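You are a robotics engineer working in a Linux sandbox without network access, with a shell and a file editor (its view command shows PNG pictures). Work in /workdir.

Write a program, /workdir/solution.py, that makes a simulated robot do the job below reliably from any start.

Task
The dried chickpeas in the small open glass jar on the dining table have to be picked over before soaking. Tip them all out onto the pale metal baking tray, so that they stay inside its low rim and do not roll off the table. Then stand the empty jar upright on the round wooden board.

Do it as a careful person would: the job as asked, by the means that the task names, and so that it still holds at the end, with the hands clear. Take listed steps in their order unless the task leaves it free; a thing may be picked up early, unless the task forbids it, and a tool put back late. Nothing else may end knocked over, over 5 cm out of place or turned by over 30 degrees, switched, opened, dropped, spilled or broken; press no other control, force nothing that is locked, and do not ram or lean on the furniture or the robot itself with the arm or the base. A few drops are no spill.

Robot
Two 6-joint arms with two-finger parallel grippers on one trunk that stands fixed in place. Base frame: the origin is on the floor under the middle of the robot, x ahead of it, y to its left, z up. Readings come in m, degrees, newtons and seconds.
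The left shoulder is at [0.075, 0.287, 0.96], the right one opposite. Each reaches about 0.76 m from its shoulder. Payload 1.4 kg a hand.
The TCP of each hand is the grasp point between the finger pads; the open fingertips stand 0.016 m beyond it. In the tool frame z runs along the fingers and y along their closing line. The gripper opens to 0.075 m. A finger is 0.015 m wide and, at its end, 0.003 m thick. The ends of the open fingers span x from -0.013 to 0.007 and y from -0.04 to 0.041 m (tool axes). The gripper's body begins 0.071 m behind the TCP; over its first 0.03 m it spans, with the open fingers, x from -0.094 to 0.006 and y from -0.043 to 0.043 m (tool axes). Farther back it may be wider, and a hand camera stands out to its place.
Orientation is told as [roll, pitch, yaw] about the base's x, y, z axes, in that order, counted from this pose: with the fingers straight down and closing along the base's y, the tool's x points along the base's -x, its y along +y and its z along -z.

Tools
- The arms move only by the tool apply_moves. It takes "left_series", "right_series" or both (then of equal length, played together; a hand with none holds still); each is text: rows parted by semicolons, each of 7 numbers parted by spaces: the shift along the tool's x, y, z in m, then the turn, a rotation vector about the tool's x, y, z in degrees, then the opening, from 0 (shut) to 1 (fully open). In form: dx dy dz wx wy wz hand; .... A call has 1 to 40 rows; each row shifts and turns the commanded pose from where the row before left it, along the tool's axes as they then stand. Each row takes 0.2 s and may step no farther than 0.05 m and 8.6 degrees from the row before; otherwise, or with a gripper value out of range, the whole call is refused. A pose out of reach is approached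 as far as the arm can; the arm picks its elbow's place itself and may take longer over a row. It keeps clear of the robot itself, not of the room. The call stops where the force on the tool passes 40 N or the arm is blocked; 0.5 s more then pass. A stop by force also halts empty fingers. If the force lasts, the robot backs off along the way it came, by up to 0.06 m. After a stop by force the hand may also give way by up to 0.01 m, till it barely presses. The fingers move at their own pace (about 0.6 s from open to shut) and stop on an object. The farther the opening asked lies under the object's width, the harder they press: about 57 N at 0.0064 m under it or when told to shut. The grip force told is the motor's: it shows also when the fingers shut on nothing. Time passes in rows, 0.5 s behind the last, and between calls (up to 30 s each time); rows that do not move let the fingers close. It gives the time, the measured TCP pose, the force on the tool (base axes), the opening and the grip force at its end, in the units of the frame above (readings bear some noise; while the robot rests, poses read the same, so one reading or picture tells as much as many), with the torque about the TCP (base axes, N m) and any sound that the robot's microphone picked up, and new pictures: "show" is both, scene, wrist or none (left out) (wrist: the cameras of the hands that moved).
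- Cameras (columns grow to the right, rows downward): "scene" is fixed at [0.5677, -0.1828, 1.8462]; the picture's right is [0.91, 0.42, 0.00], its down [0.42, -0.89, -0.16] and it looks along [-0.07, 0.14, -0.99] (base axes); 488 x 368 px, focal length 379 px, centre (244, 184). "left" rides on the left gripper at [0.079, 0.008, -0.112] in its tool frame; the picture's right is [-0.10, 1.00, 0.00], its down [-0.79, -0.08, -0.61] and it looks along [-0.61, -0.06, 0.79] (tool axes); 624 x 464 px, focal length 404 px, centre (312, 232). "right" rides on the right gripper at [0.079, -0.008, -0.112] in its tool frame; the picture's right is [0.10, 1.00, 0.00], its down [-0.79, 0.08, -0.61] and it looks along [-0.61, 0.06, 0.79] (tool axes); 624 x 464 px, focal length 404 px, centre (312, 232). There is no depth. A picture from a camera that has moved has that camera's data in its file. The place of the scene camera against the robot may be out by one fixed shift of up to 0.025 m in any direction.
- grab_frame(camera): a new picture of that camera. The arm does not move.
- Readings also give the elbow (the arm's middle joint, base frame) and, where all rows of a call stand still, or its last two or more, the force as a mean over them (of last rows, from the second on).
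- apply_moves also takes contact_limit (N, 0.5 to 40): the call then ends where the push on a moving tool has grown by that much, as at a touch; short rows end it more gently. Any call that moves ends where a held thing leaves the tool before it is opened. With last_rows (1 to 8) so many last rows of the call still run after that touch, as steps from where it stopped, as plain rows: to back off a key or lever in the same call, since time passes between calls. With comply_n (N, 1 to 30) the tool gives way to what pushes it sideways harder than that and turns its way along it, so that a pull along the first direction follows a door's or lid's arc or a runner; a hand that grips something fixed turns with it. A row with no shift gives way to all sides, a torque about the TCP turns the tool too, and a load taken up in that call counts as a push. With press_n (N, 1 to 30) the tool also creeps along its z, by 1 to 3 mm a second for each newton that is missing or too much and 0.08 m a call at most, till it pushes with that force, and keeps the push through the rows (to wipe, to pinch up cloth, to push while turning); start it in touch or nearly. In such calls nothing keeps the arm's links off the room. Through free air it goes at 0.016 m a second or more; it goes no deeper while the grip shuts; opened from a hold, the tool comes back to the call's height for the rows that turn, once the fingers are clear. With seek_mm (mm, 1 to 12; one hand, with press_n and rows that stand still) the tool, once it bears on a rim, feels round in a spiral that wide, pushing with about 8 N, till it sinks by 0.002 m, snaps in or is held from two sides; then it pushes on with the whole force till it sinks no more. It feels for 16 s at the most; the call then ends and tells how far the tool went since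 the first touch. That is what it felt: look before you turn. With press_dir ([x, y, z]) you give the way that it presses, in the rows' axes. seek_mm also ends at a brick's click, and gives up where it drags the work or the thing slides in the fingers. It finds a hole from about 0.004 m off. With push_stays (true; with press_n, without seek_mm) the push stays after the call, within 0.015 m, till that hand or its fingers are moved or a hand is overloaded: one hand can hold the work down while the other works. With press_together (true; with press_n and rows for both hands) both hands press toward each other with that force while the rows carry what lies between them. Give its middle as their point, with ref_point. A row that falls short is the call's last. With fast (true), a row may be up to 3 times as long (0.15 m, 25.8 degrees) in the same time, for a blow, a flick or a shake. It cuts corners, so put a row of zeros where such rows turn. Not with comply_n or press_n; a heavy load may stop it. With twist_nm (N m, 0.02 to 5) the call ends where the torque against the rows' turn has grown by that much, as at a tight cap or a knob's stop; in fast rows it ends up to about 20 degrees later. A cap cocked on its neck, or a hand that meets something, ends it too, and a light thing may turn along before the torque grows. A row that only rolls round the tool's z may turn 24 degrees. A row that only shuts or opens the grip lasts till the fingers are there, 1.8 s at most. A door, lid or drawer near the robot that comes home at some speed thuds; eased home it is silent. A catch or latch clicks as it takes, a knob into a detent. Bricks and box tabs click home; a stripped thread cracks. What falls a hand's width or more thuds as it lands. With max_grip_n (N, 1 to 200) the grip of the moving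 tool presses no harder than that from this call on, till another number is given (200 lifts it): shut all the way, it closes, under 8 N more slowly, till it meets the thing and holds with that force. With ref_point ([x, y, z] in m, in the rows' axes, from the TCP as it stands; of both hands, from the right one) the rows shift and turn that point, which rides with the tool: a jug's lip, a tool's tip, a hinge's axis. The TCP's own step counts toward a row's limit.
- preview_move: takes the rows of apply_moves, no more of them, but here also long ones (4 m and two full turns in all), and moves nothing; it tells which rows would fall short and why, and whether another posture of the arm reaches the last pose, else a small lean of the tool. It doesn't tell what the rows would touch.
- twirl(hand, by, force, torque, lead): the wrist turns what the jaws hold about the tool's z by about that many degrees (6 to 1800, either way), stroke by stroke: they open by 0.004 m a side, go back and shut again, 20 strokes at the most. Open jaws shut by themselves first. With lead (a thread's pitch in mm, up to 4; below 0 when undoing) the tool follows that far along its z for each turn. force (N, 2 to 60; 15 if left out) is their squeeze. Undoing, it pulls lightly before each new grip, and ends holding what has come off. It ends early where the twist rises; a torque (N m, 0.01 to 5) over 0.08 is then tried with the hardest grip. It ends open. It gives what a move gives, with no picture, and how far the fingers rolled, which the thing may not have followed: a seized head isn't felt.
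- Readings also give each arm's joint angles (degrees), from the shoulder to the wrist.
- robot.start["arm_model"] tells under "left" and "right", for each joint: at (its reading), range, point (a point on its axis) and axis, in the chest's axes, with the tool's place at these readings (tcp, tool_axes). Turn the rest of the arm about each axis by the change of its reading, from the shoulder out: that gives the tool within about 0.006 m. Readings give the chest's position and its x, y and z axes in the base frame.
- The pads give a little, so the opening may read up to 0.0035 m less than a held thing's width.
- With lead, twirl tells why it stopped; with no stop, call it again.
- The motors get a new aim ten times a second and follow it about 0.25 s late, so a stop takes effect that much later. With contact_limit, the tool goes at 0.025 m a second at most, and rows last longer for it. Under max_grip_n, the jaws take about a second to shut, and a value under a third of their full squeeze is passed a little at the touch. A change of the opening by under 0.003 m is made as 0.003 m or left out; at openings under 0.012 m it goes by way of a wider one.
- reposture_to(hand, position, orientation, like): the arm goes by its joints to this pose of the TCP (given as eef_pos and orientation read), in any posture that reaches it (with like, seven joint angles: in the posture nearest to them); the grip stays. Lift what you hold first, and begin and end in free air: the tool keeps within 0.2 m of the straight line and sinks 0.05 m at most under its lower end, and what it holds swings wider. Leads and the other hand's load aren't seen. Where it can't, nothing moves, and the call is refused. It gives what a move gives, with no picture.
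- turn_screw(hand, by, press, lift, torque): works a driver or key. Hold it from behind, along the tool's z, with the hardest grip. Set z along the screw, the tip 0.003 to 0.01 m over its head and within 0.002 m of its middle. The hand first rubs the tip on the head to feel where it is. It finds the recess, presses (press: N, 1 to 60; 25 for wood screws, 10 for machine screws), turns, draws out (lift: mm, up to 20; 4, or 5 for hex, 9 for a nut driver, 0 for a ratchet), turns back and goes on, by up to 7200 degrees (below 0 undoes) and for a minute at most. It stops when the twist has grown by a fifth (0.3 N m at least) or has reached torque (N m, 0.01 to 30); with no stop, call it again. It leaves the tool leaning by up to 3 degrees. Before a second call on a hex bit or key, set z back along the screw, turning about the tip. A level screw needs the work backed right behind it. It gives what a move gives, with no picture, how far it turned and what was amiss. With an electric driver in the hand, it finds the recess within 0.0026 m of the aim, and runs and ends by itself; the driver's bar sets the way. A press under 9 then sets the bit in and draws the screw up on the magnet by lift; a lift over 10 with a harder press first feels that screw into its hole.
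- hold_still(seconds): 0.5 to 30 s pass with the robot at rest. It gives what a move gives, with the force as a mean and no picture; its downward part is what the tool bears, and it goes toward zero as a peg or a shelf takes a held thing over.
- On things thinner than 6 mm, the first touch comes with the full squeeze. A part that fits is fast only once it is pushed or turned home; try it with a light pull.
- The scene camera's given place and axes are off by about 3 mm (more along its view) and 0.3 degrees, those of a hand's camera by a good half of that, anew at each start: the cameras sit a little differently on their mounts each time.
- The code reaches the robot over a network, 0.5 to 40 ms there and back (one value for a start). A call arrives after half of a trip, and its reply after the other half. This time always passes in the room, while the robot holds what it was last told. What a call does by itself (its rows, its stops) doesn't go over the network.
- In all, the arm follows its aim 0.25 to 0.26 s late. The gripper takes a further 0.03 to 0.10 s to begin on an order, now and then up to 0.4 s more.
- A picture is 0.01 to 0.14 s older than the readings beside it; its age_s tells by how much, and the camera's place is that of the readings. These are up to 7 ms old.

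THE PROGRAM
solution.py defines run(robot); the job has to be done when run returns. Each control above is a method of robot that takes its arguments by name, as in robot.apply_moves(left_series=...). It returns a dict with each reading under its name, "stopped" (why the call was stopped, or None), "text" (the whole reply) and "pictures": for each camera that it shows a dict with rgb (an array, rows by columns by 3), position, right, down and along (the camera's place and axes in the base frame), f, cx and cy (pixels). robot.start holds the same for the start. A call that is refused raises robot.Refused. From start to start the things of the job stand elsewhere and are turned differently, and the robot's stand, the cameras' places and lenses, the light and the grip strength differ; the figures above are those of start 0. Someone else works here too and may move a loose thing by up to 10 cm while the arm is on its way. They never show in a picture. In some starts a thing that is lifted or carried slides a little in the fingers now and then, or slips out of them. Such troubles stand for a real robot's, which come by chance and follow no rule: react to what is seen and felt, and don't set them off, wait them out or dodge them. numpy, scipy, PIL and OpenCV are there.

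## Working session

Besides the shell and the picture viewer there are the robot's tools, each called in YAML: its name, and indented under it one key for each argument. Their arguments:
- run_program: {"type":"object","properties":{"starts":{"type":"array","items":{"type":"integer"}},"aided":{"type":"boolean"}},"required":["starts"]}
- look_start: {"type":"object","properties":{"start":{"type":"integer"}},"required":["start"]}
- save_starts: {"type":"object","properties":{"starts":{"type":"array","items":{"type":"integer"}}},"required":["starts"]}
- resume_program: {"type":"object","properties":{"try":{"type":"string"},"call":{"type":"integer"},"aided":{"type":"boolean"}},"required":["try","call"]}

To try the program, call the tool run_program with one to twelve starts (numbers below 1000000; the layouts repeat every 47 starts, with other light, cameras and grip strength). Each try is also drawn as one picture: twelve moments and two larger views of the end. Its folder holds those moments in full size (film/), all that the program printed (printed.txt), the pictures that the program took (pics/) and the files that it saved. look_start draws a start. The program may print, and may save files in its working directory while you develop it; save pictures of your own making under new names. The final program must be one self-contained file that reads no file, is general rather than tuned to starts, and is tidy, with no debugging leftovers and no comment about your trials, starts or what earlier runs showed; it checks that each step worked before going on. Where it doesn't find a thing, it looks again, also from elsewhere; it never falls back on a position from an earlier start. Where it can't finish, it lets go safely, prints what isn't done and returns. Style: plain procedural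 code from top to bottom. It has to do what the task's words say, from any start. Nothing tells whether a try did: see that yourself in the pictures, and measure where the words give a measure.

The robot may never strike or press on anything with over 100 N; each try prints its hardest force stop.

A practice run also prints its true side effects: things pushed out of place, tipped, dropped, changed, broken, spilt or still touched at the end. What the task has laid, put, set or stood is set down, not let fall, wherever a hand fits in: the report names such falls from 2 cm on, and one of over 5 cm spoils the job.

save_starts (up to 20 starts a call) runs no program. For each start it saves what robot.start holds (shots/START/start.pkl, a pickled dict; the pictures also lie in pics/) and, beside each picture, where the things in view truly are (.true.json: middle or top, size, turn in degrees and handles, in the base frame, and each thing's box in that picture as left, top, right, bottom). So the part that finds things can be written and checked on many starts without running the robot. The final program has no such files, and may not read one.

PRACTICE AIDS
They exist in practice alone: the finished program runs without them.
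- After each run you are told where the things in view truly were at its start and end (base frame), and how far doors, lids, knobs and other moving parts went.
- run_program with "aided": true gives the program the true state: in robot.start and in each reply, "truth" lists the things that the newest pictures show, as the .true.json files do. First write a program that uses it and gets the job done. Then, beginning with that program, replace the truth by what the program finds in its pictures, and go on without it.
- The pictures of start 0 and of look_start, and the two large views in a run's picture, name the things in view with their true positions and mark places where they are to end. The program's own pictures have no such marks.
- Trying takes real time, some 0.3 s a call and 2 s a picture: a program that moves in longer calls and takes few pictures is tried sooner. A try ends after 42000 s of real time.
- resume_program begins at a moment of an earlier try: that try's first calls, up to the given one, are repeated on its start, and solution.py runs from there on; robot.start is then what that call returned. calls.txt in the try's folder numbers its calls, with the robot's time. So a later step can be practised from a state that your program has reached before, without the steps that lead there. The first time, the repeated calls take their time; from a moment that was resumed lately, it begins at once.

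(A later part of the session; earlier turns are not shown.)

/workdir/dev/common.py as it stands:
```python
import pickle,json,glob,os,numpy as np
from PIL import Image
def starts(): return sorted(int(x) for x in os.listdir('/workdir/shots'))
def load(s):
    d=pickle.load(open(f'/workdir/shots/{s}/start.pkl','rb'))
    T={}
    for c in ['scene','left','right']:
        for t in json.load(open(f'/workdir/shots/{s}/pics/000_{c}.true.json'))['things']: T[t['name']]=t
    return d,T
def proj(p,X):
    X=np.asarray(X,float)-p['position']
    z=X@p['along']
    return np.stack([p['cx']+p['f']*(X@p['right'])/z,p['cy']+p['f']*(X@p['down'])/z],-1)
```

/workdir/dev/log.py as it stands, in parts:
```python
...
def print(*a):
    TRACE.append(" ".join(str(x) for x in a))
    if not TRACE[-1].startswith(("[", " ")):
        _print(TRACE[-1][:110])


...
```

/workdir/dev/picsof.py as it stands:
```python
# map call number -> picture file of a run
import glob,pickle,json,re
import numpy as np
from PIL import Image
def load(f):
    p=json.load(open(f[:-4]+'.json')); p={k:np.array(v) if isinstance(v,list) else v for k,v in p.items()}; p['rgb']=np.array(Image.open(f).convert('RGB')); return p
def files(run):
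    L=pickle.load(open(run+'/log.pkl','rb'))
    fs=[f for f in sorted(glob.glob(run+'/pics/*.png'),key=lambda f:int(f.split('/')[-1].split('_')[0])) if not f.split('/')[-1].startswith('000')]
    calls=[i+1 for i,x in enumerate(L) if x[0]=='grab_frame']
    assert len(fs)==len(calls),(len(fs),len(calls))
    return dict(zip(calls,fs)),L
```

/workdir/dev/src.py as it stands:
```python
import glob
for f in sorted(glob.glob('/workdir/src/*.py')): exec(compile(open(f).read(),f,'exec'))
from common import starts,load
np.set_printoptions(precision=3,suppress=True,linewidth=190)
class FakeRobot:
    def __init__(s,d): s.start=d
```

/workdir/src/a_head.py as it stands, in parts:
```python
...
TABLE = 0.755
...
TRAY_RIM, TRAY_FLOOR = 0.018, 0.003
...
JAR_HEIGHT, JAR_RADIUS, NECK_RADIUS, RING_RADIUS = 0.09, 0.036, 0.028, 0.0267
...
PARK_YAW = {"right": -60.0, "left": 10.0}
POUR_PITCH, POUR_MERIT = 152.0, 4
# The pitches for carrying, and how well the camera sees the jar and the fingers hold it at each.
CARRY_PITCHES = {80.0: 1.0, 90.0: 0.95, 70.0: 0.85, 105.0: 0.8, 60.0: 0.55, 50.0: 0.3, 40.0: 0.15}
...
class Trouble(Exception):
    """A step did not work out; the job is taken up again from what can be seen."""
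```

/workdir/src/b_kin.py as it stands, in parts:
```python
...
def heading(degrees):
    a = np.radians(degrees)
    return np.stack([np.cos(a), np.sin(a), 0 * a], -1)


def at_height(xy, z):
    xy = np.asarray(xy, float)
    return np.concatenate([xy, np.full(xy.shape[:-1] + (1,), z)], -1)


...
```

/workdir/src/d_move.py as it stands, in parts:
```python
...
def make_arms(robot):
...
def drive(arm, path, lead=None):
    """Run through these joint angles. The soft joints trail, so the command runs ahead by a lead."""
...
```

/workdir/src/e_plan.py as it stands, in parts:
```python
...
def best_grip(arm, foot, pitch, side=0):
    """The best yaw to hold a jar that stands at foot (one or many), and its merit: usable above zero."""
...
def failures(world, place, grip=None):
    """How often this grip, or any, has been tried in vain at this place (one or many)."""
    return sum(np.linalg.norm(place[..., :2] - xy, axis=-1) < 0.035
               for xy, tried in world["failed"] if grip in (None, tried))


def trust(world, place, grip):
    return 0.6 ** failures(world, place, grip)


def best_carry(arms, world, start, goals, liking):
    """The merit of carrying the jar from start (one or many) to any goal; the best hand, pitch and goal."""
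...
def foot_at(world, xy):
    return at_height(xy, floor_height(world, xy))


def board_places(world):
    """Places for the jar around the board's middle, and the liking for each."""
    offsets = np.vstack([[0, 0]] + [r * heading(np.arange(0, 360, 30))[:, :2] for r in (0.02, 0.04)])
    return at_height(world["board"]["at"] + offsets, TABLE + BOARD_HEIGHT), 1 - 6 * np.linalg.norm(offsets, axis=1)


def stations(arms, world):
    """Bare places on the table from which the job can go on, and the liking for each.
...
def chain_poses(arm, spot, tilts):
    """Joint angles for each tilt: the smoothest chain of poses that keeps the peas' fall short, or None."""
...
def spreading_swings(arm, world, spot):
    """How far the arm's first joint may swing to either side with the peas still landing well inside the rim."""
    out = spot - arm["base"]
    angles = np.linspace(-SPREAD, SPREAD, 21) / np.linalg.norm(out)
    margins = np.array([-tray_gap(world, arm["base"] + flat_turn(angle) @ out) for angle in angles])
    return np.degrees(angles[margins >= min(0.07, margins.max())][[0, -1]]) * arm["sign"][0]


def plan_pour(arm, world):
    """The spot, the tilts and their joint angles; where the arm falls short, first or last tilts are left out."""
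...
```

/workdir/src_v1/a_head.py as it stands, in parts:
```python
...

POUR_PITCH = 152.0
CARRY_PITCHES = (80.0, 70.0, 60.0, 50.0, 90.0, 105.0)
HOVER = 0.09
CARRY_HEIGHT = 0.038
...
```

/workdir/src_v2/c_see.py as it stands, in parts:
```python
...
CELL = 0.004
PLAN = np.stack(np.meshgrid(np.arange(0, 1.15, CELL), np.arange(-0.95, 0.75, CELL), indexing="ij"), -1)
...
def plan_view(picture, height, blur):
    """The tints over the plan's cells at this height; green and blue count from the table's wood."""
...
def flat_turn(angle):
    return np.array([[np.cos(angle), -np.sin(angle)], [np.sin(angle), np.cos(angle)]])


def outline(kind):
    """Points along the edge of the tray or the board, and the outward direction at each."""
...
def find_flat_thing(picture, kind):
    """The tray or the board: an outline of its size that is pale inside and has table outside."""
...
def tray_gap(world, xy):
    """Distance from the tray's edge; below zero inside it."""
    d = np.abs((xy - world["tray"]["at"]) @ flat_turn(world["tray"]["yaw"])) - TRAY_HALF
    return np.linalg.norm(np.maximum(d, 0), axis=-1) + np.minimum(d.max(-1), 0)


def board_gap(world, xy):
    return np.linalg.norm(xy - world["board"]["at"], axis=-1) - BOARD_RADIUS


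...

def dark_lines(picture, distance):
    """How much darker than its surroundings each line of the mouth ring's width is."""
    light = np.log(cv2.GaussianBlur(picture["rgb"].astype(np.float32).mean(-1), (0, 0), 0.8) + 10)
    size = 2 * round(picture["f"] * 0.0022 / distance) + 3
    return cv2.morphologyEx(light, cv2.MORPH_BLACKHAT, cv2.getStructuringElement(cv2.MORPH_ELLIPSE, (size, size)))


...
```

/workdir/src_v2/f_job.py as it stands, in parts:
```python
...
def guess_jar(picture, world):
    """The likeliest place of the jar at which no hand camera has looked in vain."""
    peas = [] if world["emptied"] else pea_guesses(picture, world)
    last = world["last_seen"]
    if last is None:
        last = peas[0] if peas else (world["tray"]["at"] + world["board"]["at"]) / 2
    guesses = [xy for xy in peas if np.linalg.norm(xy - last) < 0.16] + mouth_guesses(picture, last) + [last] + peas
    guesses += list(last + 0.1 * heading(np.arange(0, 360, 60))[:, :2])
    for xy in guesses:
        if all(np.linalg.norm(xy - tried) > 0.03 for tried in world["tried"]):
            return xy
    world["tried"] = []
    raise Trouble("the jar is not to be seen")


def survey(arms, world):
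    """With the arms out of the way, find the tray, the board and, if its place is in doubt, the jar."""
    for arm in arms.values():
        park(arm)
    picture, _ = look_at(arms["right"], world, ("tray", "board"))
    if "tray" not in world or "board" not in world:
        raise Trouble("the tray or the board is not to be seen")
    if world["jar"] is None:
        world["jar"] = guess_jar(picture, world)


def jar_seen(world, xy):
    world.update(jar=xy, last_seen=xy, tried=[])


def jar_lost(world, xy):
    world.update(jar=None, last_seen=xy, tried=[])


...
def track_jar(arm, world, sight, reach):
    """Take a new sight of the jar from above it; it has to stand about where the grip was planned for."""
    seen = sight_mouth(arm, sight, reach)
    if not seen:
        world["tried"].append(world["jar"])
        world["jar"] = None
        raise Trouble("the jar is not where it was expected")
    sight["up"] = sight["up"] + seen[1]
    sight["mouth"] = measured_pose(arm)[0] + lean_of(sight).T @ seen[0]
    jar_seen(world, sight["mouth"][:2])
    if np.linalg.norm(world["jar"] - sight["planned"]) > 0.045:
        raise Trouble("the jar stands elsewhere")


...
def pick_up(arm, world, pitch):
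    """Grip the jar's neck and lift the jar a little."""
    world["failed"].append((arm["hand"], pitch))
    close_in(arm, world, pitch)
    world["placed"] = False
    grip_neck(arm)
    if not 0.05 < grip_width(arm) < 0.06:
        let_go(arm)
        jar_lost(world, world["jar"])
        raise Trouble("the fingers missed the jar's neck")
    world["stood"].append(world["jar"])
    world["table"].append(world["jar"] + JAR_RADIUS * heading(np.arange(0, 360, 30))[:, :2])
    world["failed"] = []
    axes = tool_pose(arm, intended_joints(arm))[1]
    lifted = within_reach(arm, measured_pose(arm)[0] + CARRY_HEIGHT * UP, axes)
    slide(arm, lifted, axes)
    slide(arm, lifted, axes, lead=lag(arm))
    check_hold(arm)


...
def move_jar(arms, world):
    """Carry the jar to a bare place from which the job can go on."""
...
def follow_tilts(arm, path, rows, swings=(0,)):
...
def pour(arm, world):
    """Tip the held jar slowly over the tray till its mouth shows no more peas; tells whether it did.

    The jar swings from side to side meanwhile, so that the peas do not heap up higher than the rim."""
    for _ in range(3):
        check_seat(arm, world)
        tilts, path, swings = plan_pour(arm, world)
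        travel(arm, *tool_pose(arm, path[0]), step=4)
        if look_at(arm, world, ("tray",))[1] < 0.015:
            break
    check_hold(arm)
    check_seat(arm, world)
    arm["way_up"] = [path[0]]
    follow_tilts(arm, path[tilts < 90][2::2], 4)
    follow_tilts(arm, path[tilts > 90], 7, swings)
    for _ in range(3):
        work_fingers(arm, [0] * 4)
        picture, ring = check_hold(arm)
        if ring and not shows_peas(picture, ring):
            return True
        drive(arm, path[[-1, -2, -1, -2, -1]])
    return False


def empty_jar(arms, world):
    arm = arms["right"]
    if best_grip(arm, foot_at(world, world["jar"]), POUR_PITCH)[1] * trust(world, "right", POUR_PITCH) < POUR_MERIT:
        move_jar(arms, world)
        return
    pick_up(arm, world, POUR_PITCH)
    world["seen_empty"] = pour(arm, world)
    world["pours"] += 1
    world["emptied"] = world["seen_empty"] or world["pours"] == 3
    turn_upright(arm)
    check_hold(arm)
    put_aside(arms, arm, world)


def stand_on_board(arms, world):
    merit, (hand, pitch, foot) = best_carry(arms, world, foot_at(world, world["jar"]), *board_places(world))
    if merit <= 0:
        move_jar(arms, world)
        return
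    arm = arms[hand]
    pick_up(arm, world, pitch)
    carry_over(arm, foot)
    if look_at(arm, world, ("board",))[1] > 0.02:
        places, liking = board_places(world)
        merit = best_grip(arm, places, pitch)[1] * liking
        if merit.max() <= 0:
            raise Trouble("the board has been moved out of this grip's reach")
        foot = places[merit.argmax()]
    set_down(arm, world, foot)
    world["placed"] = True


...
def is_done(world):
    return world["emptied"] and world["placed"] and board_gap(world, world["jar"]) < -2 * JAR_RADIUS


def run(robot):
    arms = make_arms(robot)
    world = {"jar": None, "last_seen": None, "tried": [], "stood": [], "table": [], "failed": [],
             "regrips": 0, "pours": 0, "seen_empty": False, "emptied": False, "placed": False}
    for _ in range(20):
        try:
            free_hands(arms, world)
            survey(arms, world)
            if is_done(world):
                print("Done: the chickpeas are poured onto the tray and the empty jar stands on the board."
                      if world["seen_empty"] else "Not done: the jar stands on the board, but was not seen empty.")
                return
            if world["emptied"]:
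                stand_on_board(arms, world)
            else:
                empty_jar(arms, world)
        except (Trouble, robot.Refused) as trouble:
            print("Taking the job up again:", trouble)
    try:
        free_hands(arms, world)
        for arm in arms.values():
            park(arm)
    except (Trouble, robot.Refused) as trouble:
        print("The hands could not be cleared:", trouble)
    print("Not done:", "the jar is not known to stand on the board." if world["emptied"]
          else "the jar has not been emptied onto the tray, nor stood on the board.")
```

```bash
cd /workdir/dev && cat > t_st.py <<'E'
from src import *
import sys
for s in map(int,sys.argv[1:]):
    d,T=load(s); arms=make_arms(FakeRobot(d)); pic=d['pictures']['scene']
    world={k:find_flat_thing(pic,k) for k in('tray','board')}
    jar=np.array(T['jelly jar']['centre'][:2])
    world['table']=[outline(k)[0]@flat_turn(world[k]['yaw']).T+world[k]['at'] for k in('tray','board')]
    world['stood']=[jar]; world['emptied']=True; world['failed']=[]
    world['table'].append(jar+JAR_RADIUS*heading(np.arange(0,360,30))[:,:2])
    hull=ConvexHull(np.vstack(world["table"])).equations
    print(s,jar,world['tray'],world['board'])
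    for x in np.arange(0.40,0.56,0.016):
        row=''
        for y in np.arange(-0.09,0.06,0.016):
            p=np.array([x,y]); h=-(p@hull[:,:2].T+hull[:,2]).max(); g=min(tray_gap(world,p),board_gap(world,p))
            c=best_carry(arms,world,at_height(p,TABLE),*board_places(world))[0]
            row+=' %4.0f/%3.0f/%3.1f'%(h*1000,g*1000,c)
        print('%.3f'%x,row)
E
python3 t_st.py 0 46 14
```

```text
0 [ 0.523 -0.089] {'at': array([ 0.735, -0.135]), 'yaw': np.float64(0.7850992919181717), 'score': np.float32(1.0)} {'at': array([0.504, 0.21 ]), 'yaw': np.float64(0.0), 'score': np.float32(1.0)}
0.400   -67/134/8.5  -61/145/8.5  -54/138/8.5  -48/124/10.0  -41/109/10.0  -35/ 94/10.0  -28/ 80/10.0  -22/ 66/10.0  -15/ 52/10.0   -9/ 38/10.0
0.416   -52/122/8.5  -46/133/8.5  -39/133/8.5  -33/118/8.5  -27/103/10.0  -20/ 88/10.0  -14/ 73/10.0   -7/ 59/10.0   -1/ 44/10.0    6/ 30/10.0
0.432   -38/111/5.5  -31/122/8.5  -25/128/8.5  -18/113/8.5  -12/ 98/8.5   -6/ 82/10.0    1/ 67/10.0    7/ 52/10.0   14/ 37/10.0   20/ 23/10.0
0.448   -23/100/5.5  -17/111/5.5  -10/122/8.5   -4/109/8.5    3/ 94/8.5    9/ 78/8.5   16/ 63/9.1   22/ 47/10.0   28/ 32/10.0   35/ 17/10.0
0.464    -8/ 88/5.5   -2/100/5.5    4/111/5.5   11/106/8.5   17/ 90/8.5   24/ 75/8.5   30/ 59/8.5   37/ 43/8.5   43/ 28/10.0   50/ 12/10.0
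0.480     6/ 77/5.5   13/ 88/5.5   19/100/5.5   26/104/5.5   32/ 88/8.5   38/ 72/8.5   45/ 56/8.5   51/ 40/8.5   58/ 25/8.5   64/  9/9.1
0.496    21/ 66/3.0   27/ 77/5.5   34/ 88/5.5   40/100/5.5   47/ 87/5.5   53/ 71/6.1   60/ 55/8.5   66/ 39/8.5   72/ 23/8.5   79/  7/8.5
0.512    36/ 54/3.0   42/ 66/3.0   48/ 77/5.3   55/ 88/5.5   61/ 87/5.5   68/ 71/5.5   74/ 55/5.5   81/ 39/8.5   87/ 23/8.5   93/  7/8.5
0.528    50/ 43/3.0   57/ 54/3.0   63/ 66/3.0   69/ 77/3.8   76/ 88/5.5   82/ 72/5.5   89/ 56/5.5   95/ 40/5.5  102/ 25/5.5  108/  9/8.5
0.544    65/ 32/2.6   71/ 43/3.0   78/ 54/3.0   84/ 66/3.0   91/ 77/3.0   97/ 75/5.5  103/ 59/5.5  110/ 43/5.5  116/ 27/5.5  123/ 12/5.5
0.560    79/ 20/1.5   86/ 32/1.8   92/ 43/3.0   99/ 54/3.0  105/ 66/3.0  112/ 77/3.0  118/ 62/3.6  125/ 47/5.5  131/ 32/5.5  137/ 17/5.5
46 [ 0.52  -0.068] {'at': array([ 0.745, -0.133]), 'yaw': np.float64(0.7883828284514427), 'score': np.float32(1.0)} {'at': array([0.513, 0.21 ]), 'yaw': np.float64(0.0), 'score': np.float32(0.98815876)}
0.400   -76/141/8.5  -69/151/8.5  -63/142/8.5  -56/127/10.0  -50/113/10.0  -43/ 98/10.0  -37/ 84/10.0  -30/ 70/10.0  -24/ 57/10.0  -17/ 44/10.0
0.416   -61/129/8.5  -55/140/8.5  -48/136/8.5  -42/121/8.5  -35/106/10.0  -29/ 92/10.0  -22/ 77/10.0  -16/ 63/10.0   -9/ 49/10.0   -3/ 35/10.0
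0.432   -46/117/5.5  -40/128/8.5  -33/131/8.5  -27/116/8.5  -21/101/8.5  -14/ 86/10.0   -8/ 71/10.0   -1/ 56/10.0    5/ 41/10.0   12/ 27/10.0
0.448   -32/106/5.5  -25/117/5.5  -19/127/8.5  -12/111/8.5   -6/ 96/8.5    1/ 80/8.5    7/ 65/9.1   14/ 50/10.0   20/ 35/10.0   26/ 20/10.0
0.464   -17/ 95/5.5  -11/106/5.5   -4/117/5.5    2/108/8.5    9/ 92/8.5   15/ 76/8.5   22/ 61/8.5   28/ 45/8.5   35/ 30/10.0   41/ 15/10.0
0.480    -3/ 83/5.5    4/ 94/5.5   10/106/5.5   17/105/5.5   23/ 89/8.5   30/ 74/8.5   36/ 58/8.5   43/ 42/8.5   49/ 26/8.5   56/ 11/9.2
0.496    12/ 72/3.0   19/ 83/5.5   25/ 94/5.5   32/104/5.5   38/ 88/5.5   44/ 72/6.2   51/ 56/8.5   57/ 40/8.5   64/ 24/8.5   70/  8/8.5
0.512    27/ 60/3.0   33/ 72/3.0   40/ 83/5.4   46/ 94/5.5   53/ 87/5.5   59/ 71/5.5   66/ 55/5.5   72/ 39/8.5   79/ 23/8.5   85/  7/8.5
0.528    41/ 49/3.0   48/ 60/3.0   54/ 72/3.0   61/ 83/3.9   67/ 88/5.5   74/ 72/5.5   80/ 56/5.5   87/ 40/5.5   93/ 24/5.5  100/  8/8.5
0.544    56/ 38/2.6   62/ 49/3.0   69/ 60/3.0   75/ 72/3.0   82/ 83/3.0   88/ 73/5.5   95/ 57/5.5  101/ 42/5.5  108/ 26/5.5  114/ 10/5.5
0.560    71/ 26/1.5   77/ 38/1.8   84/ 49/3.0   90/ 60/3.0   97/ 72/3.0  103/ 76/3.0  109/ 60/3.7  116/ 45/5.5  122/ 29/5.5  129/ 14/5.5
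14 [ 0.573 -0.041] {'at': array([ 0.756, -0.147]), 'yaw': np.float64(0.7877476830994804), 'score': np.float32(1.0)} {'at': array([0.523, 0.196]), 'yaw': np.float64(0.0), 'score': np.float32(1.0)}
0.400   -80/159/8.5  -74/148/8.5  -67/134/8.5  -60/119/8.8  -54/105/8.8  -47/ 91/8.8  -41/ 78/8.8  -34/ 64/8.8  -28/ 52/8.8  -21/ 39/8.8
0.416   -65/147/8.5  -59/142/8.5  -52/127/8.5  -46/112/8.5  -39/ 98/8.8  -33/ 84/8.8  -26/ 69/8.8  -20/ 56/8.8  -13/ 42/8.8   -7/ 29/8.8
0.432   -51/135/5.5  -44/136/8.5  -38/121/8.5  -31/106/8.5  -25/ 91/8.5  -18/ 77/8.8  -12/ 62/8.8   -5/ 48/8.8    1/ 34/8.8    8/ 20/8.8
0.448   -36/124/5.5  -30/132/5.5  -23/116/8.5  -17/101/8.5  -10/ 86/8.5   -4/ 71/8.5    3/ 56/8.8    9/ 41/8.8   16/ 26/8.8   22/ 12/8.8
0.464   -22/112/5.5  -15/124/5.5   -9/112/5.5   -2/ 97/8.5    4/ 81/8.5   11/ 66/8.5   18/ 50/8.5   24/ 35/8.5   31/ 20/8.8   37/  5/8.8
0.480    -7/101/5.5   -0/112/5.5    6/109/5.5   13/ 93/5.5   19/ 78/8.5   26/ 62/8.5   32/ 46/8.5   39/ 31/8.5   45/ 15/8.5   52/ -0/8.8
0.496     8/ 90/3.0   14/101/5.5   21/107/5.5   27/ 91/5.5   34/ 75/5.5   40/ 59/6.5   47/ 43/8.5   53/ 28/8.5   60/ 12/8.5   66/ -4/8.5
0.512    22/ 78/3.0   29/ 90/3.0   35/101/5.5   42/ 90/5.5   48/ 74/5.5   55/ 58/5.5   61/ 42/5.5   68/ 26/8.5   74/ 10/8.5   81/ -6/8.5
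0.528    37/ 67/3.0   43/ 78/3.0   50/ 90/3.0   56/ 90/4.1   63/ 74/5.5   69/ 58/5.5   76/ 42/5.5   82/ 26/5.5   89/ 10/5.5   96/ -6/8.5
0.544    51/ 56/2.7   58/ 67/3.0   65/ 78/3.0   71/ 90/3.0   78/ 74/3.0   84/ 59/5.5   91/ 43/5.5   97/ 27/5.5  104/ 11/5.5  110/ -5/5.5
0.560    66/ 44/1.5   73/ 56/1.9   79/ 67/3.0   86/ 78/3.0   92/ 77/3.0   99/ 61/3.0  105/ 45/3.9  112/ 29/5.5  118/ 14/5.5  125/ -2/5.5
```

```bash
cd /workdir/dev && cat > t_ontray.py <<'E'
from src import *
from picsof import load as lp
import glob
for r in sorted(glob.glob('../runs/02[3-6]_*')):
    fs=sorted(glob.glob(r+'/pics/*_scene.png')); out=[]
    for f in (fs[1],fs[-1]):
        p=lp(f); world={'tray':find_flat_thing(p,'tray')}
        green, blue, light, seen, _, _ = plan_view(p, TABLE + TRAY_FLOOR, 0.7)
        inside = (tray_gap(world, PLAN) < -0.03) & seen
        out.append([round((inside & (blue < np.median(blue[inside]) - t)&(light>np.log(50))).sum() * CELL**2*1e4) for t in (0.08,0.12,0.2)])
    print(r[-3:],out)
E
python3 t_ontray.py | paste - - -
```

```text
470 [[0, 0, 0], [67, 45, 15]]	471 [[0, 0, 0], [68, 49, 22]]	472 [[0, 0, 0], [67, 45, 15]]
473 [[0, 0, 0], [49, 32, 6]]	474 [[0, 0, 0], [53, 44, 29]]	475 [[0, 0, 0], [67, 46, 18]]
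476 [[0, 0, 0], [65, 46, 12]]	477 [[0, 0, 0], [54, 30, 8]]	478 [[0, 0, 0], [64, 54, 32]]
479 [[0, 0, 0], [64, 53, 40]]	480 [[0, 0, 0], [55, 38, 20]]	481 [[0, 0, 0], [71, 55, 21]]
482 [[0, 0, 0], [64, 49, 30]]	483 [[0, 0, 0], [75, 58, 36]]	484 [[0, 0, 0], [57, 32, 11]]
485 [[0, 0, 0], [76, 61, 33]]	486 [[0, 0, 0], [57, 42, 21]]	487 [[0, 0, 0], [49, 29, 18]]
488 [[0, 0, 0], [66, 47, 19]]	489 [[0, 0, 0], [63, 49, 25]]	490 [[0, 0, 0], [50, 35, 17]]
491 [[0, 0, 0], [64, 47, 24]]	492 [[0, 0, 0], [63, 45, 23]]	493 [[0, 0, 0], [55, 35, 14]]
494 [[0, 0, 0], [60, 45, 29]]	495 [[0, 0, 0], [56, 42, 25]]	496 [[0, 0, 0], [69, 53, 33]]
497 [[0, 0, 0], [72, 52, 22]]	498 [[0, 0, 0], [61, 44, 31]]	499 [[0, 0, 0], [50, 22, 4]]
500 [[0, 0, 0], [69, 53, 35]]	501 [[0, 0, 0], [57, 48, 34]]	502 [[0, 0, 0], [69, 54, 28]]
503 [[0, 0, 0], [53, 37, 16]]	504 [[11, 10, 8], [75, 58, 40]]	505 [[0, 0, 0], [64, 39, 6]]
506 [[0, 0, 0], [62, 45, 22]]	507 [[0, 0, 0], [75, 51, 24]]	508 [[0, 0, 0], [59, 39, 20]]
509 [[0, 0, 0], [57, 41, 18]]	510 [[0, 0, 0], [71, 54, 26]]	511 [[0, 0, 0], [84, 64, 32]]
512 [[0, 0, 0], [55, 39, 18]]	513 [[0, 0, 0], [67, 49, 26]]	514 [[0, 0, 0], [40, 33, 16]]
515 [[0, 0, 0], [68, 50, 22]]	516 [[0, 0, 0], [64, 53, 39]]	
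```

```bash
cd /workdir && cat > dev/sub.py <<'E'
def sub(f,a,b):
    f='/workdir/src/'+f; s=open(f).read(); assert s.count(a)==1,(f,a,s.count(a))
    open(f,'w').write(s.replace(a,b))
E
cd dev && python3 - <<'E'
from sub import sub
sub('c_see.py','''def dark_lines(picture, distance):''','''def peas_on_tray(picture, world):
    """Whether yellowish specks cover a part of the tray's pale floor."""
    _, blue, light, seen, _, _ = plan_view(picture, TABLE + TRAY_FLOOR, 0.7)
    floor = (tray_gap(world, PLAN) < -0.03) & seen & (light > np.log(50))
    return (blue[floor] < np.median(blue[floor]) - 0.08).sum() * CELL ** 2 > 0.002


def dark_lines(picture, distance):''')
sub('f_job.py','''    """The likeliest place of the jar at which no hand camera has looked in vain."""''','''    """The likeliest place of the jar; a place counts for less each time it has been tried in vain."""''')
sub('f_job.py','''    guesses += list(last + 0.1 * heading(np.arange(0, 360, 60))[:, :2])
    for xy in guesses:
        if all(np.linalg.norm(xy - tried) > 0.03 for tried in world["tried"]):
            return xy
    world["tried"] = []
    raise Trouble("the jar is not to be seen")
''','''    guesses = np.vstack(guesses + [last + 0.1 * heading(np.arange(0, 360, 60))[:, :2]])
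    return guesses[np.argmin(failures(world, guesses) + 0.3 * np.arange(len(guesses)))]
''')
sub('f_job.py','''        world["jar"] = guess_jar(picture, world)
''','''        world["jar"] = guess_jar(picture, world)
    return picture
''')
sub('f_job.py','''def jar_seen(world, xy):
    world.update(jar=xy, last_seen=xy, tried=[])


def jar_lost(world, xy):
    world.update(jar=None, last_seen=xy, tried=[])
''','''def jar_seen(world, xy):
    world.update(jar=xy, last_seen=xy)


def jar_lost(world, xy):
    world.update(jar=None, last_seen=xy)
''')
sub('f_job.py','''        world["tried"].append(world["jar"])
        world["jar"] = None
        raise Trouble("the jar is not where it was expected")''','''        world["jar"] = None
        raise Trouble("the jar is not where it was expected")''')
sub('f_job.py','''    world["failed"].append((arm["hand"], pitch))''','''    world["failed"].append((world["jar"], (arm["hand"], pitch)))''')
sub('f_job.py','''        world["tried"].append(world["jar"])
        world["jar"] = None
        raise Trouble("the jar is out of reach")''','''        world["failed"].append((world["jar"], None))
        world["jar"] = None
        raise Trouble("the jar is out of reach")''')
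sub('f_job.py','''        tilts, path, swings = plan_pour(arm, world)''','''        spot, tilts, path = plan_pour(arm, world)''')
sub('f_job.py','''    follow_tilts(arm, path[tilts < 90][2::2], 4)
    follow_tilts(arm, path[tilts > 90], 7, swings)''','''    follow_tilts(arm, path[tilts < 90][1::2], 4)
    follow_tilts(arm, path[tilts > 90], 7, spreading_swings(arm, world, spot))''')
sub('f_job.py','''        drive(arm, path[[-1, -2, -1, -2, -1]])
''','''        steeper = chain_poses(arm, spot, tilts[-3:])
        follow_tilts(arm, path[-3:] if steeper is None else steeper, 4)
''')
sub('f_job.py','''    The jar swings from side to side meanwhile, so that the peas do not heap up higher than the rim."""''','''    The jar swings from side to side meanwhile, so that the peas do not heap up higher than the rim.
    If peas stay behind, the last tilts are planned anew for the way the jar now sits in the fingers."""''')
sub('f_job.py','''    arm = arms["right"]
    if best_grip(arm, foot_at(world, world["jar"]), POUR_PITCH)[1] * trust(world, "right", POUR_PITCH) < POUR_MERIT:''','''    arm, start = arms["right"], foot_at(world, world["jar"])
    if best_grip(arm, start, POUR_PITCH)[1] * trust(world, start, ("right", POUR_PITCH)) < POUR_MERIT:''')
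sub('f_job.py','''    merit, (hand, pitch, foot) = best_carry(arms, world, foot_at(world, world["jar"]), *board_places(world))
    if merit <= 0:
        move_jar(arms, world)''','''    start = foot_at(world, world["jar"])
    merit, (hand, pitch, foot) = best_carry(arms, world, start, *board_places(world))
    detour, (_, _, station) = best_carry(arms, world, start, *stations(arms, world))
    if merit <= 0 or (merit < min(CARRY_MERIT, detour / 1.5) and np.linalg.norm(station - start) > 0.04):
        move_jar(arms, world)''')
sub('a_head.py','''POUR_PITCH, POUR_MERIT = 152.0, 4
''','''POUR_PITCH = 152.0
POUR_MERIT, CARRY_MERIT = 4.0, 3.5
''')
sub('f_job.py','''"last_seen": None, "tried": [], "stood"''','''"last_seen": None, "stood"''')
sub('f_job.py','''    for _ in range(20):''','''    for _ in range(30):''')
sub('f_job.py','''            survey(arms, world)
            if is_done(world):
                print("Done: the chickpeas are poured onto the tray and the empty jar stands on the board."
                      if world["seen_empty"] else "Not done: the jar stands on the board, but was not seen empty.")
                return''','''            picture = survey(arms, world)
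            if is_done(world):
                print("Done: the chickpeas lie on the tray and the empty jar stands on the board."
                      if world["seen_empty"] and peas_on_tray(picture, world)
                      else "Not done: the jar stands on the board, but not all chickpeas are known to be on the tray.")
                return''')
E
cd .. && grep -n "tried" src/*.py; dev/build.sh log; python3 -c "import solution"
```

```text
src/e_plan.py:38:    """How often this grip, or any, has been tried in vain at this place (one or many)."""
src/e_plan.py:40:               for xy, tried in world["failed"] if grip in (None, tried))
src/f_job.py:20:    """The likeliest place of the jar; a place counts for less each time it has been tried in vain."""
```

run_program:
  starts: [517,527,530,531,535,537,539,545,552,558,561,563]

```text
start 517: the program ran to its end; ended at 136 s after 97 calls; force stops 0; side effects: none; picture: runs/027_start517/film.png
truly, at the start (base frame, m): jelly jar middle [0.523, -0.089, 0.8], turned -144.0 degrees; baking tray middle [0.742, -0.149, 0.764], turned 45.0 degrees; round serving board middle [0.509, 0.198, 0.763], turned 45.0 degrees
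truly, at the end (base frame, m): jelly jar middle [0.514, 0.205, 0.816], turned -118.0 degrees; baking tray middle [0.742, -0.148, 0.764], turned 45.0 degrees; round serving board middle [0.509, 0.198, 0.763], turned 45.0 degrees; wicker flower vase middle [0.506, 0.583, 0.919], turned 45.0 degrees
truly, parts that move: far table leaf slides from 0 (shut) to 300 (open) mm: 0 at the start, 0 to 0 on the way, 0 at the end; near table leaf slides from 0 (shut) to 300 (open) mm: 0 at the start, 0 to 0 on the way, 0 at the end
Taking the job up again: the jar is not where it was expected
Done: the chickpeas lie on the tray and the empty jar stands on the board.

start 527: the program ran to its end; ended at 122 s after 93 calls; force stops 0; side effects: none; picture: runs/027_start527/film.png
truly, at the start (base frame, m): jelly jar middle [0.484, -0.07, 0.8], turned -56.0 degrees; baking tray middle [0.778, -0.113, 0.764], turned 45.0 degrees; round serving board middle [0.441, 0.183, 0.763], turned -132.0 degrees
truly, at the end (base frame, m): jelly jar middle [0.455, 0.183, 0.816], turned -27.0 degrees; baking tray middle [0.778, -0.113, 0.764], turned 45.0 degrees; round serving board middle [0.441, 0.183, 0.763], turned -132.0 degrees; wicker flower vase middle [0.542, 0.618, 0.919], turned 45.0 degrees
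truly, parts that move: far table leaf slides from 0 (shut) to 300 (open) mm: 0 at the start, 0 to 0 on the way, 0 at the end
Done: the chickpeas lie on the tray and the empty jar stands on the board.

start 530: the program ran to its end; ended at 180 s after 140 calls; force stops 0; side effects: none; picture: runs/027_start530/film.png
truly, at the start (base frame, m): jelly jar middle [0.389, 0.133, 0.8], turned -86.0 degrees; baking tray middle [0.57, -0.23, 0.764], turned 0.0 degrees; round serving board middle [0.65, 0.18, 0.763], turned 0.0 degrees
truly, at the end (base frame, m): jelly jar middle [0.612, 0.191, 0.816], turned -76.0 degrees; baking tray middle [0.57, -0.23, 0.764], turned 0.0 degrees; round serving board middle [0.65, 0.18, 0.763], turned 0.0 degrees
truly, parts that move: far table leaf slides from 0 (shut) to 300 (open) mm: 0 at the start, 0 to 0 on the way, 0 at the end; near table leaf slides from 0 (shut) to 300 (open) mm: 0 at the start, 0 to 0 on the way, 0 at the end
Taking the job up again: the right arm was stopped: stopped in row 1 (right hand): the held thing left the too
Taking the job up again: the right arm was stopped: stopped in row 1 (right hand): the held thing left the too
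Done: the chickpeas lie on the tray and the empty jar stands on the board.

start 531: the program ran to its end; ended at 120 s after 90 calls; force stops 0; side effects: none; picture: runs/027_start531/film.png
truly, at the start (base frame, m): jelly jar middle [0.573, -0.041, 0.8], turned 65.0 degrees; baking tray middle [0.742, -0.149, 0.764], turned 45.0 degrees; round serving board middle [0.509, 0.198, 0.763], turned 45.0 degrees
truly, at the end (base frame, m): jelly jar middle [0.505, 0.193, 0.816], turned 92.0 degrees; baking tray middle [0.742, -0.149, 0.764], turned 45.0 degrees; round serving board middle [0.509, 0.198, 0.763], turned 45.0 degrees; wicker flower vase middle [0.506, 0.583, 0.919], turned 45.0 degrees
truly, parts that move: far table leaf slides from 0 (shut) to 300 (open) mm: 0 at the start, 0 to 0 on the way, 0 at the end; near table leaf slides from 0 (shut) to 300 (open) mm: 0 at the start, 0 to 0 on the way, 0 at the end
Done: the chickpeas lie on the tray and the empty jar stands on the board.

start 535: the program ran to its end; ended at 172 s after 129 calls; force stops 0; side effects: none; picture: runs/027_start535/film.png
truly, at the start (base frame, m): jelly jar middle [0.554, 0.089, 0.8], turned -146.0 degrees; baking tray middle [0.707, -0.043, 0.764], turned 45.0 degrees; round serving board middle [0.474, 0.304, 0.763], turned 45.0 degrees; far table leaf middle [0.378, 0.506, 0.72], slid to 0.0 (shut 0.0, open 0.3)
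truly, at the end (base frame, m): jelly jar middle [0.476, 0.31, 0.816], turned -111.0 degrees; baking tray middle [0.707, -0.043, 0.764], turned 45.0 degrees; round serving board middle [0.474, 0.304, 0.763], turned 45.0 degrees; wicker flower vase middle [0.471, 0.689, 0.919], turned 45.0 degrees
truly, parts that move: far table leaf slides from 0 (shut) to 300 (open) mm: 0 at the start, 0 to 0 on the way, 0 at the end; near table leaf slides from 0 (shut) to 300 (open) mm: 0 at the start, 0 to 0 on the way, 0 at the end
Taking the job up again: the jar stands elsewhere
Done: the chickpeas lie on the tray and the empty jar stands on the board.

start 537: the program ran to its end; ended at 339 s after 226 calls; force stops 0; side effects: empty jar tipped; picture: runs/027_start537/film.png
truly, at the start (base frame, m): jelly jar middle [0.229, -0.196, 0.8], turned -144.0 degrees; baking tray middle [0.37, -0.58, 0.764], turned 0.0 degrees; round serving board middle [0.45, -0.17, 0.763], turned 0.0 degrees
truly, at the end (base frame, m): jelly jar middle [0.345, -0.386, 0.79], turned -107.0 degrees; baking tray middle [0.37, -0.58, 0.764], turned 0.0 degrees; round serving board middle [0.45, -0.17, 0.763], turned 0.0 degrees
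Taking the job up again: the right arm was stopped: stopped in row 5 (right hand): the held thing left the too
Taking the job up again: the right arm was stopped: stopped in row 1 (right hand): the held thing left the too
Taking the job up again: the jar is not where it was expected
Taking the job up again: the jar is not where it was expected
Taking the job up again: the jar is not where it was expected
Taking the job up again: the jar is not where it was expected
Taking the job up again: the jar stands elsewhere
Taking the job up again: the jar is not where it was expected
Taking the job up again: the jar is not where it was expected
Taking the job up again: the jar is not where it was expected
Taking the job up again: the jar stands elsewhere
Taking the job up again: the jar is not where it was expected
Taking the job up again: the jar is not where it was expected
Taking the job up again: the jar is not where it was expected
Taking the job up again: the jar is not where it was expected
Taking the job up again: the jar is not where it was expected
Taking the job up again: the jar is not where it was expected
Taking the job up again: the jar is not where it was expected
Taking the job up again: the jar is not where it was expected
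Taking the job up again: the jar is not where it was expected
Taking the job up again: the jar is not where it was expected
Taking the job up again: the jar is not where it was expected
Taking the job up again: the jar is not where it was expected
Taking the job up again: the jar stands elsewhere
Taking the job up again: the jar is not where it was expected
Taking the job up again: the jar is not where it was expected
Taking the job up again: the jar is not where it was expected
Taking the job up again: the jar is not where it was expected
Not done: the jar is not known to stand on the board.

start 539: the program ran to its end; ended at 176 s after 128 calls; force stops 0; side effects: none; picture: runs/027_start539/film.png
truly, at the start (base frame, m): jelly jar middle [0.464, -0.085, 0.8], turned 45.0 degrees; baking tray middle [0.742, -0.149, 0.764], turned 45.0 degrees; round serving board middle [0.509, 0.198, 0.763], turned 45.0 degrees
truly, at the end (base frame, m): jelly jar middle [0.505, 0.166, 0.816], turned 72.0 degrees; baking tray middle [0.742, -0.149, 0.764], turned 45.0 degrees; round serving board middle [0.509, 0.198, 0.763], turned 45.0 degrees; wicker flower vase middle [0.506, 0.583, 0.919], turned 45.0 degrees
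truly, parts that move: far table leaf slides from 0 (shut) to 300 (open) mm: 0 at the start, 0 to 0 on the way, 0 at the end
Taking the job up again: the jar is not where it was expected
Done: the chickpeas lie on the tray and the empty jar stands on the board.

start 545: the program ran to its end; ended at 163 s after 127 calls; force stops 0; side effects: none; picture: runs/027_start545/film.png
truly, at the start (base frame, m): jelly jar middle [0.575, -0.032, 0.8], turned -47.0 degrees; baking tray middle [0.742, -0.149, 0.764], turned 45.0 degrees; round serving board middle [0.509, 0.198, 0.763], turned 45.0 degrees; far table leaf middle [0.414, 0.399, 0.72], slid to 0.0 (shut 0.0, open 0.3)
truly, at the end (base frame, m): jelly jar middle [0.526, 0.191, 0.816], turned -23.0 degrees; baking tray middle [0.742, -0.149, 0.764], turned 45.0 degrees; round serving board middle [0.509, 0.198, 0.763], turned 45.0 degrees; wicker flower vase middle [0.506, 0.583, 0.919], turned 45.0 degrees
truly, parts that move: far table leaf slides from 0 (shut) to 300 (open) mm: 0 at the start, 0 to 0 on the way, 0 at the end; near table leaf slides from 0 (shut) to 300 (open) mm: 0 at the start, 0 to 0 on the way, 0 at the end
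Done: the chickpeas lie on the tray and the empty jar stands on the board.

start 552: the program ran to its end; ended at 126 s after 95 calls; force stops 0; side effects: none; picture: runs/027_start552/film.png
truly, at the start (base frame, m): jelly jar middle [0.463, 0.025, 0.8], turned 110.0 degrees; baking tray middle [0.707, -0.043, 0.764], turned 45.0 degrees; round serving board middle [0.474, 0.304, 0.763], turned 45.0 degrees
truly, at the end (base frame, m): jelly jar middle [0.471, 0.287, 0.816], turned 144.0 degrees; baking tray middle [0.707, -0.042, 0.764], turned 45.0 degrees; round serving board middle [0.474, 0.304, 0.763], turned 45.0 degrees; wicker flower vase middle [0.471, 0.689, 0.919], turned 45.0 degrees
truly, parts that move: near table leaf slides from 0 (shut) to 300 (open) mm: 0 at the start, 0 to 0 on the way, 0 at the end
Done: the chickpeas lie on the tray and the empty jar stands on the board.

start 558: the program ran to its end; ended at 165 s after 125 calls; force stops 0; side effects: none; picture: runs/027_start558/film.png
truly, at the start (base frame, m): jelly jar middle [0.404, 0.154, 0.8], turned 33.0 degrees; baking tray middle [0.57, -0.23, 0.764], turned 0.0 degrees; round serving board middle [0.65, 0.18, 0.763], turned 0.0 degrees; near table leaf middle [0.725, -0.27, 0.72], slid to 0.0 (shut 0.0, open 0.3)
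truly, at the end (base frame, m): jelly jar middle [0.618, 0.194, 0.816], turned 42.0 degrees; baking tray middle [0.57, -0.23, 0.764], turned 0.0 degrees; round serving board middle [0.65, 0.18, 0.763], turned 0.0 degrees
truly, parts that move: near table leaf slides from 0 (shut) to 300 (open) mm: 0 at the start, 0 to 0 on the way, 0 at the end; far table leaf slides from 0 (shut) to 300 (open) mm: 0 at the start, 0 to 0 on the way, 0 at the end
Taking the job up again: the jar is not where it was expected
Done: the chickpeas lie on the tray and the empty jar stands on the board.

start 561: the program ran to its end; ended at 284 s after 184 calls; force stops 0; side effects: none; picture: runs/027_start561/film.png
truly, at the start (base frame, m): jelly jar middle [0.213, -0.229, 0.8], turned 20.0 degrees; baking tray middle [0.37, -0.53, 0.764], turned 0.0 degrees; round serving board middle [0.45, -0.12, 0.763], turned 0.0 degrees; wicker flower vase middle [0.72, 0.154, 0.919], turned 0.0 degrees
truly, at the end (base frame, m): jelly jar middle [0.438, -0.134, 0.816], turned 54.0 degrees; baking tray middle [0.37, -0.53, 0.764], turned 0.0 degrees; round serving board middle [0.45, -0.12, 0.763], turned 0.0 degrees
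Taking the job up again: the right arm was stopped: stopped in row 8 (right hand): the held thing left the too
Taking the job up again: the right arm was stopped: stopped in row 5 (right hand): the held thing left the too
Taking the job up again: the jar is not where it was expected
Taking the job up again: the jar is not where it was expected
Taking the job up again: the jar is not where it was expected
Taking the job up again: the jar stands elsewhere
Done: the chickpeas lie on the tray and the empty jar stands on the board.

start 563: the program ran to its end; ended at 149 s after 118 calls; force stops 0; side effects: none; picture: runs/027_start563/film.png
truly, at the start (base frame, m): jelly jar middle [0.52, -0.068, 0.8], turned 48.0 degrees; baking tray middle [0.742, -0.149, 0.764], turned 45.0 degrees; round serving board middle [0.509, 0.198, 0.763], turned 45.0 degrees; far table leaf middle [0.414, 0.399, 0.72], slid to 0.0 (shut 0.0, open 0.3)
truly, at the end (base frame, m): jelly jar middle [0.496, 0.192, 0.816], turned 89.0 degrees; baking tray middle [0.742, -0.151, 0.764], turned 45.0 degrees; round serving board middle [0.509, 0.198, 0.763], turned 45.0 degrees; wicker flower vase middle [0.506, 0.583, 0.919], turned 45.0 degrees
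truly, parts that move: far table leaf slides from 0 (shut) to 300 (open) mm: 0 at the start, 0 to 0 on the way, 0 at the end; near table leaf slides from 0 (shut) to 300 (open) mm: 0 at the start, 0 to 0 on the way, 0 at the end
Taking the job up again: the left arm was stopped: stopped in row 4 (left hand): the held thing left the tool;
Done: the chickpeas lie on the tray and the empty jar stands on the board.
```

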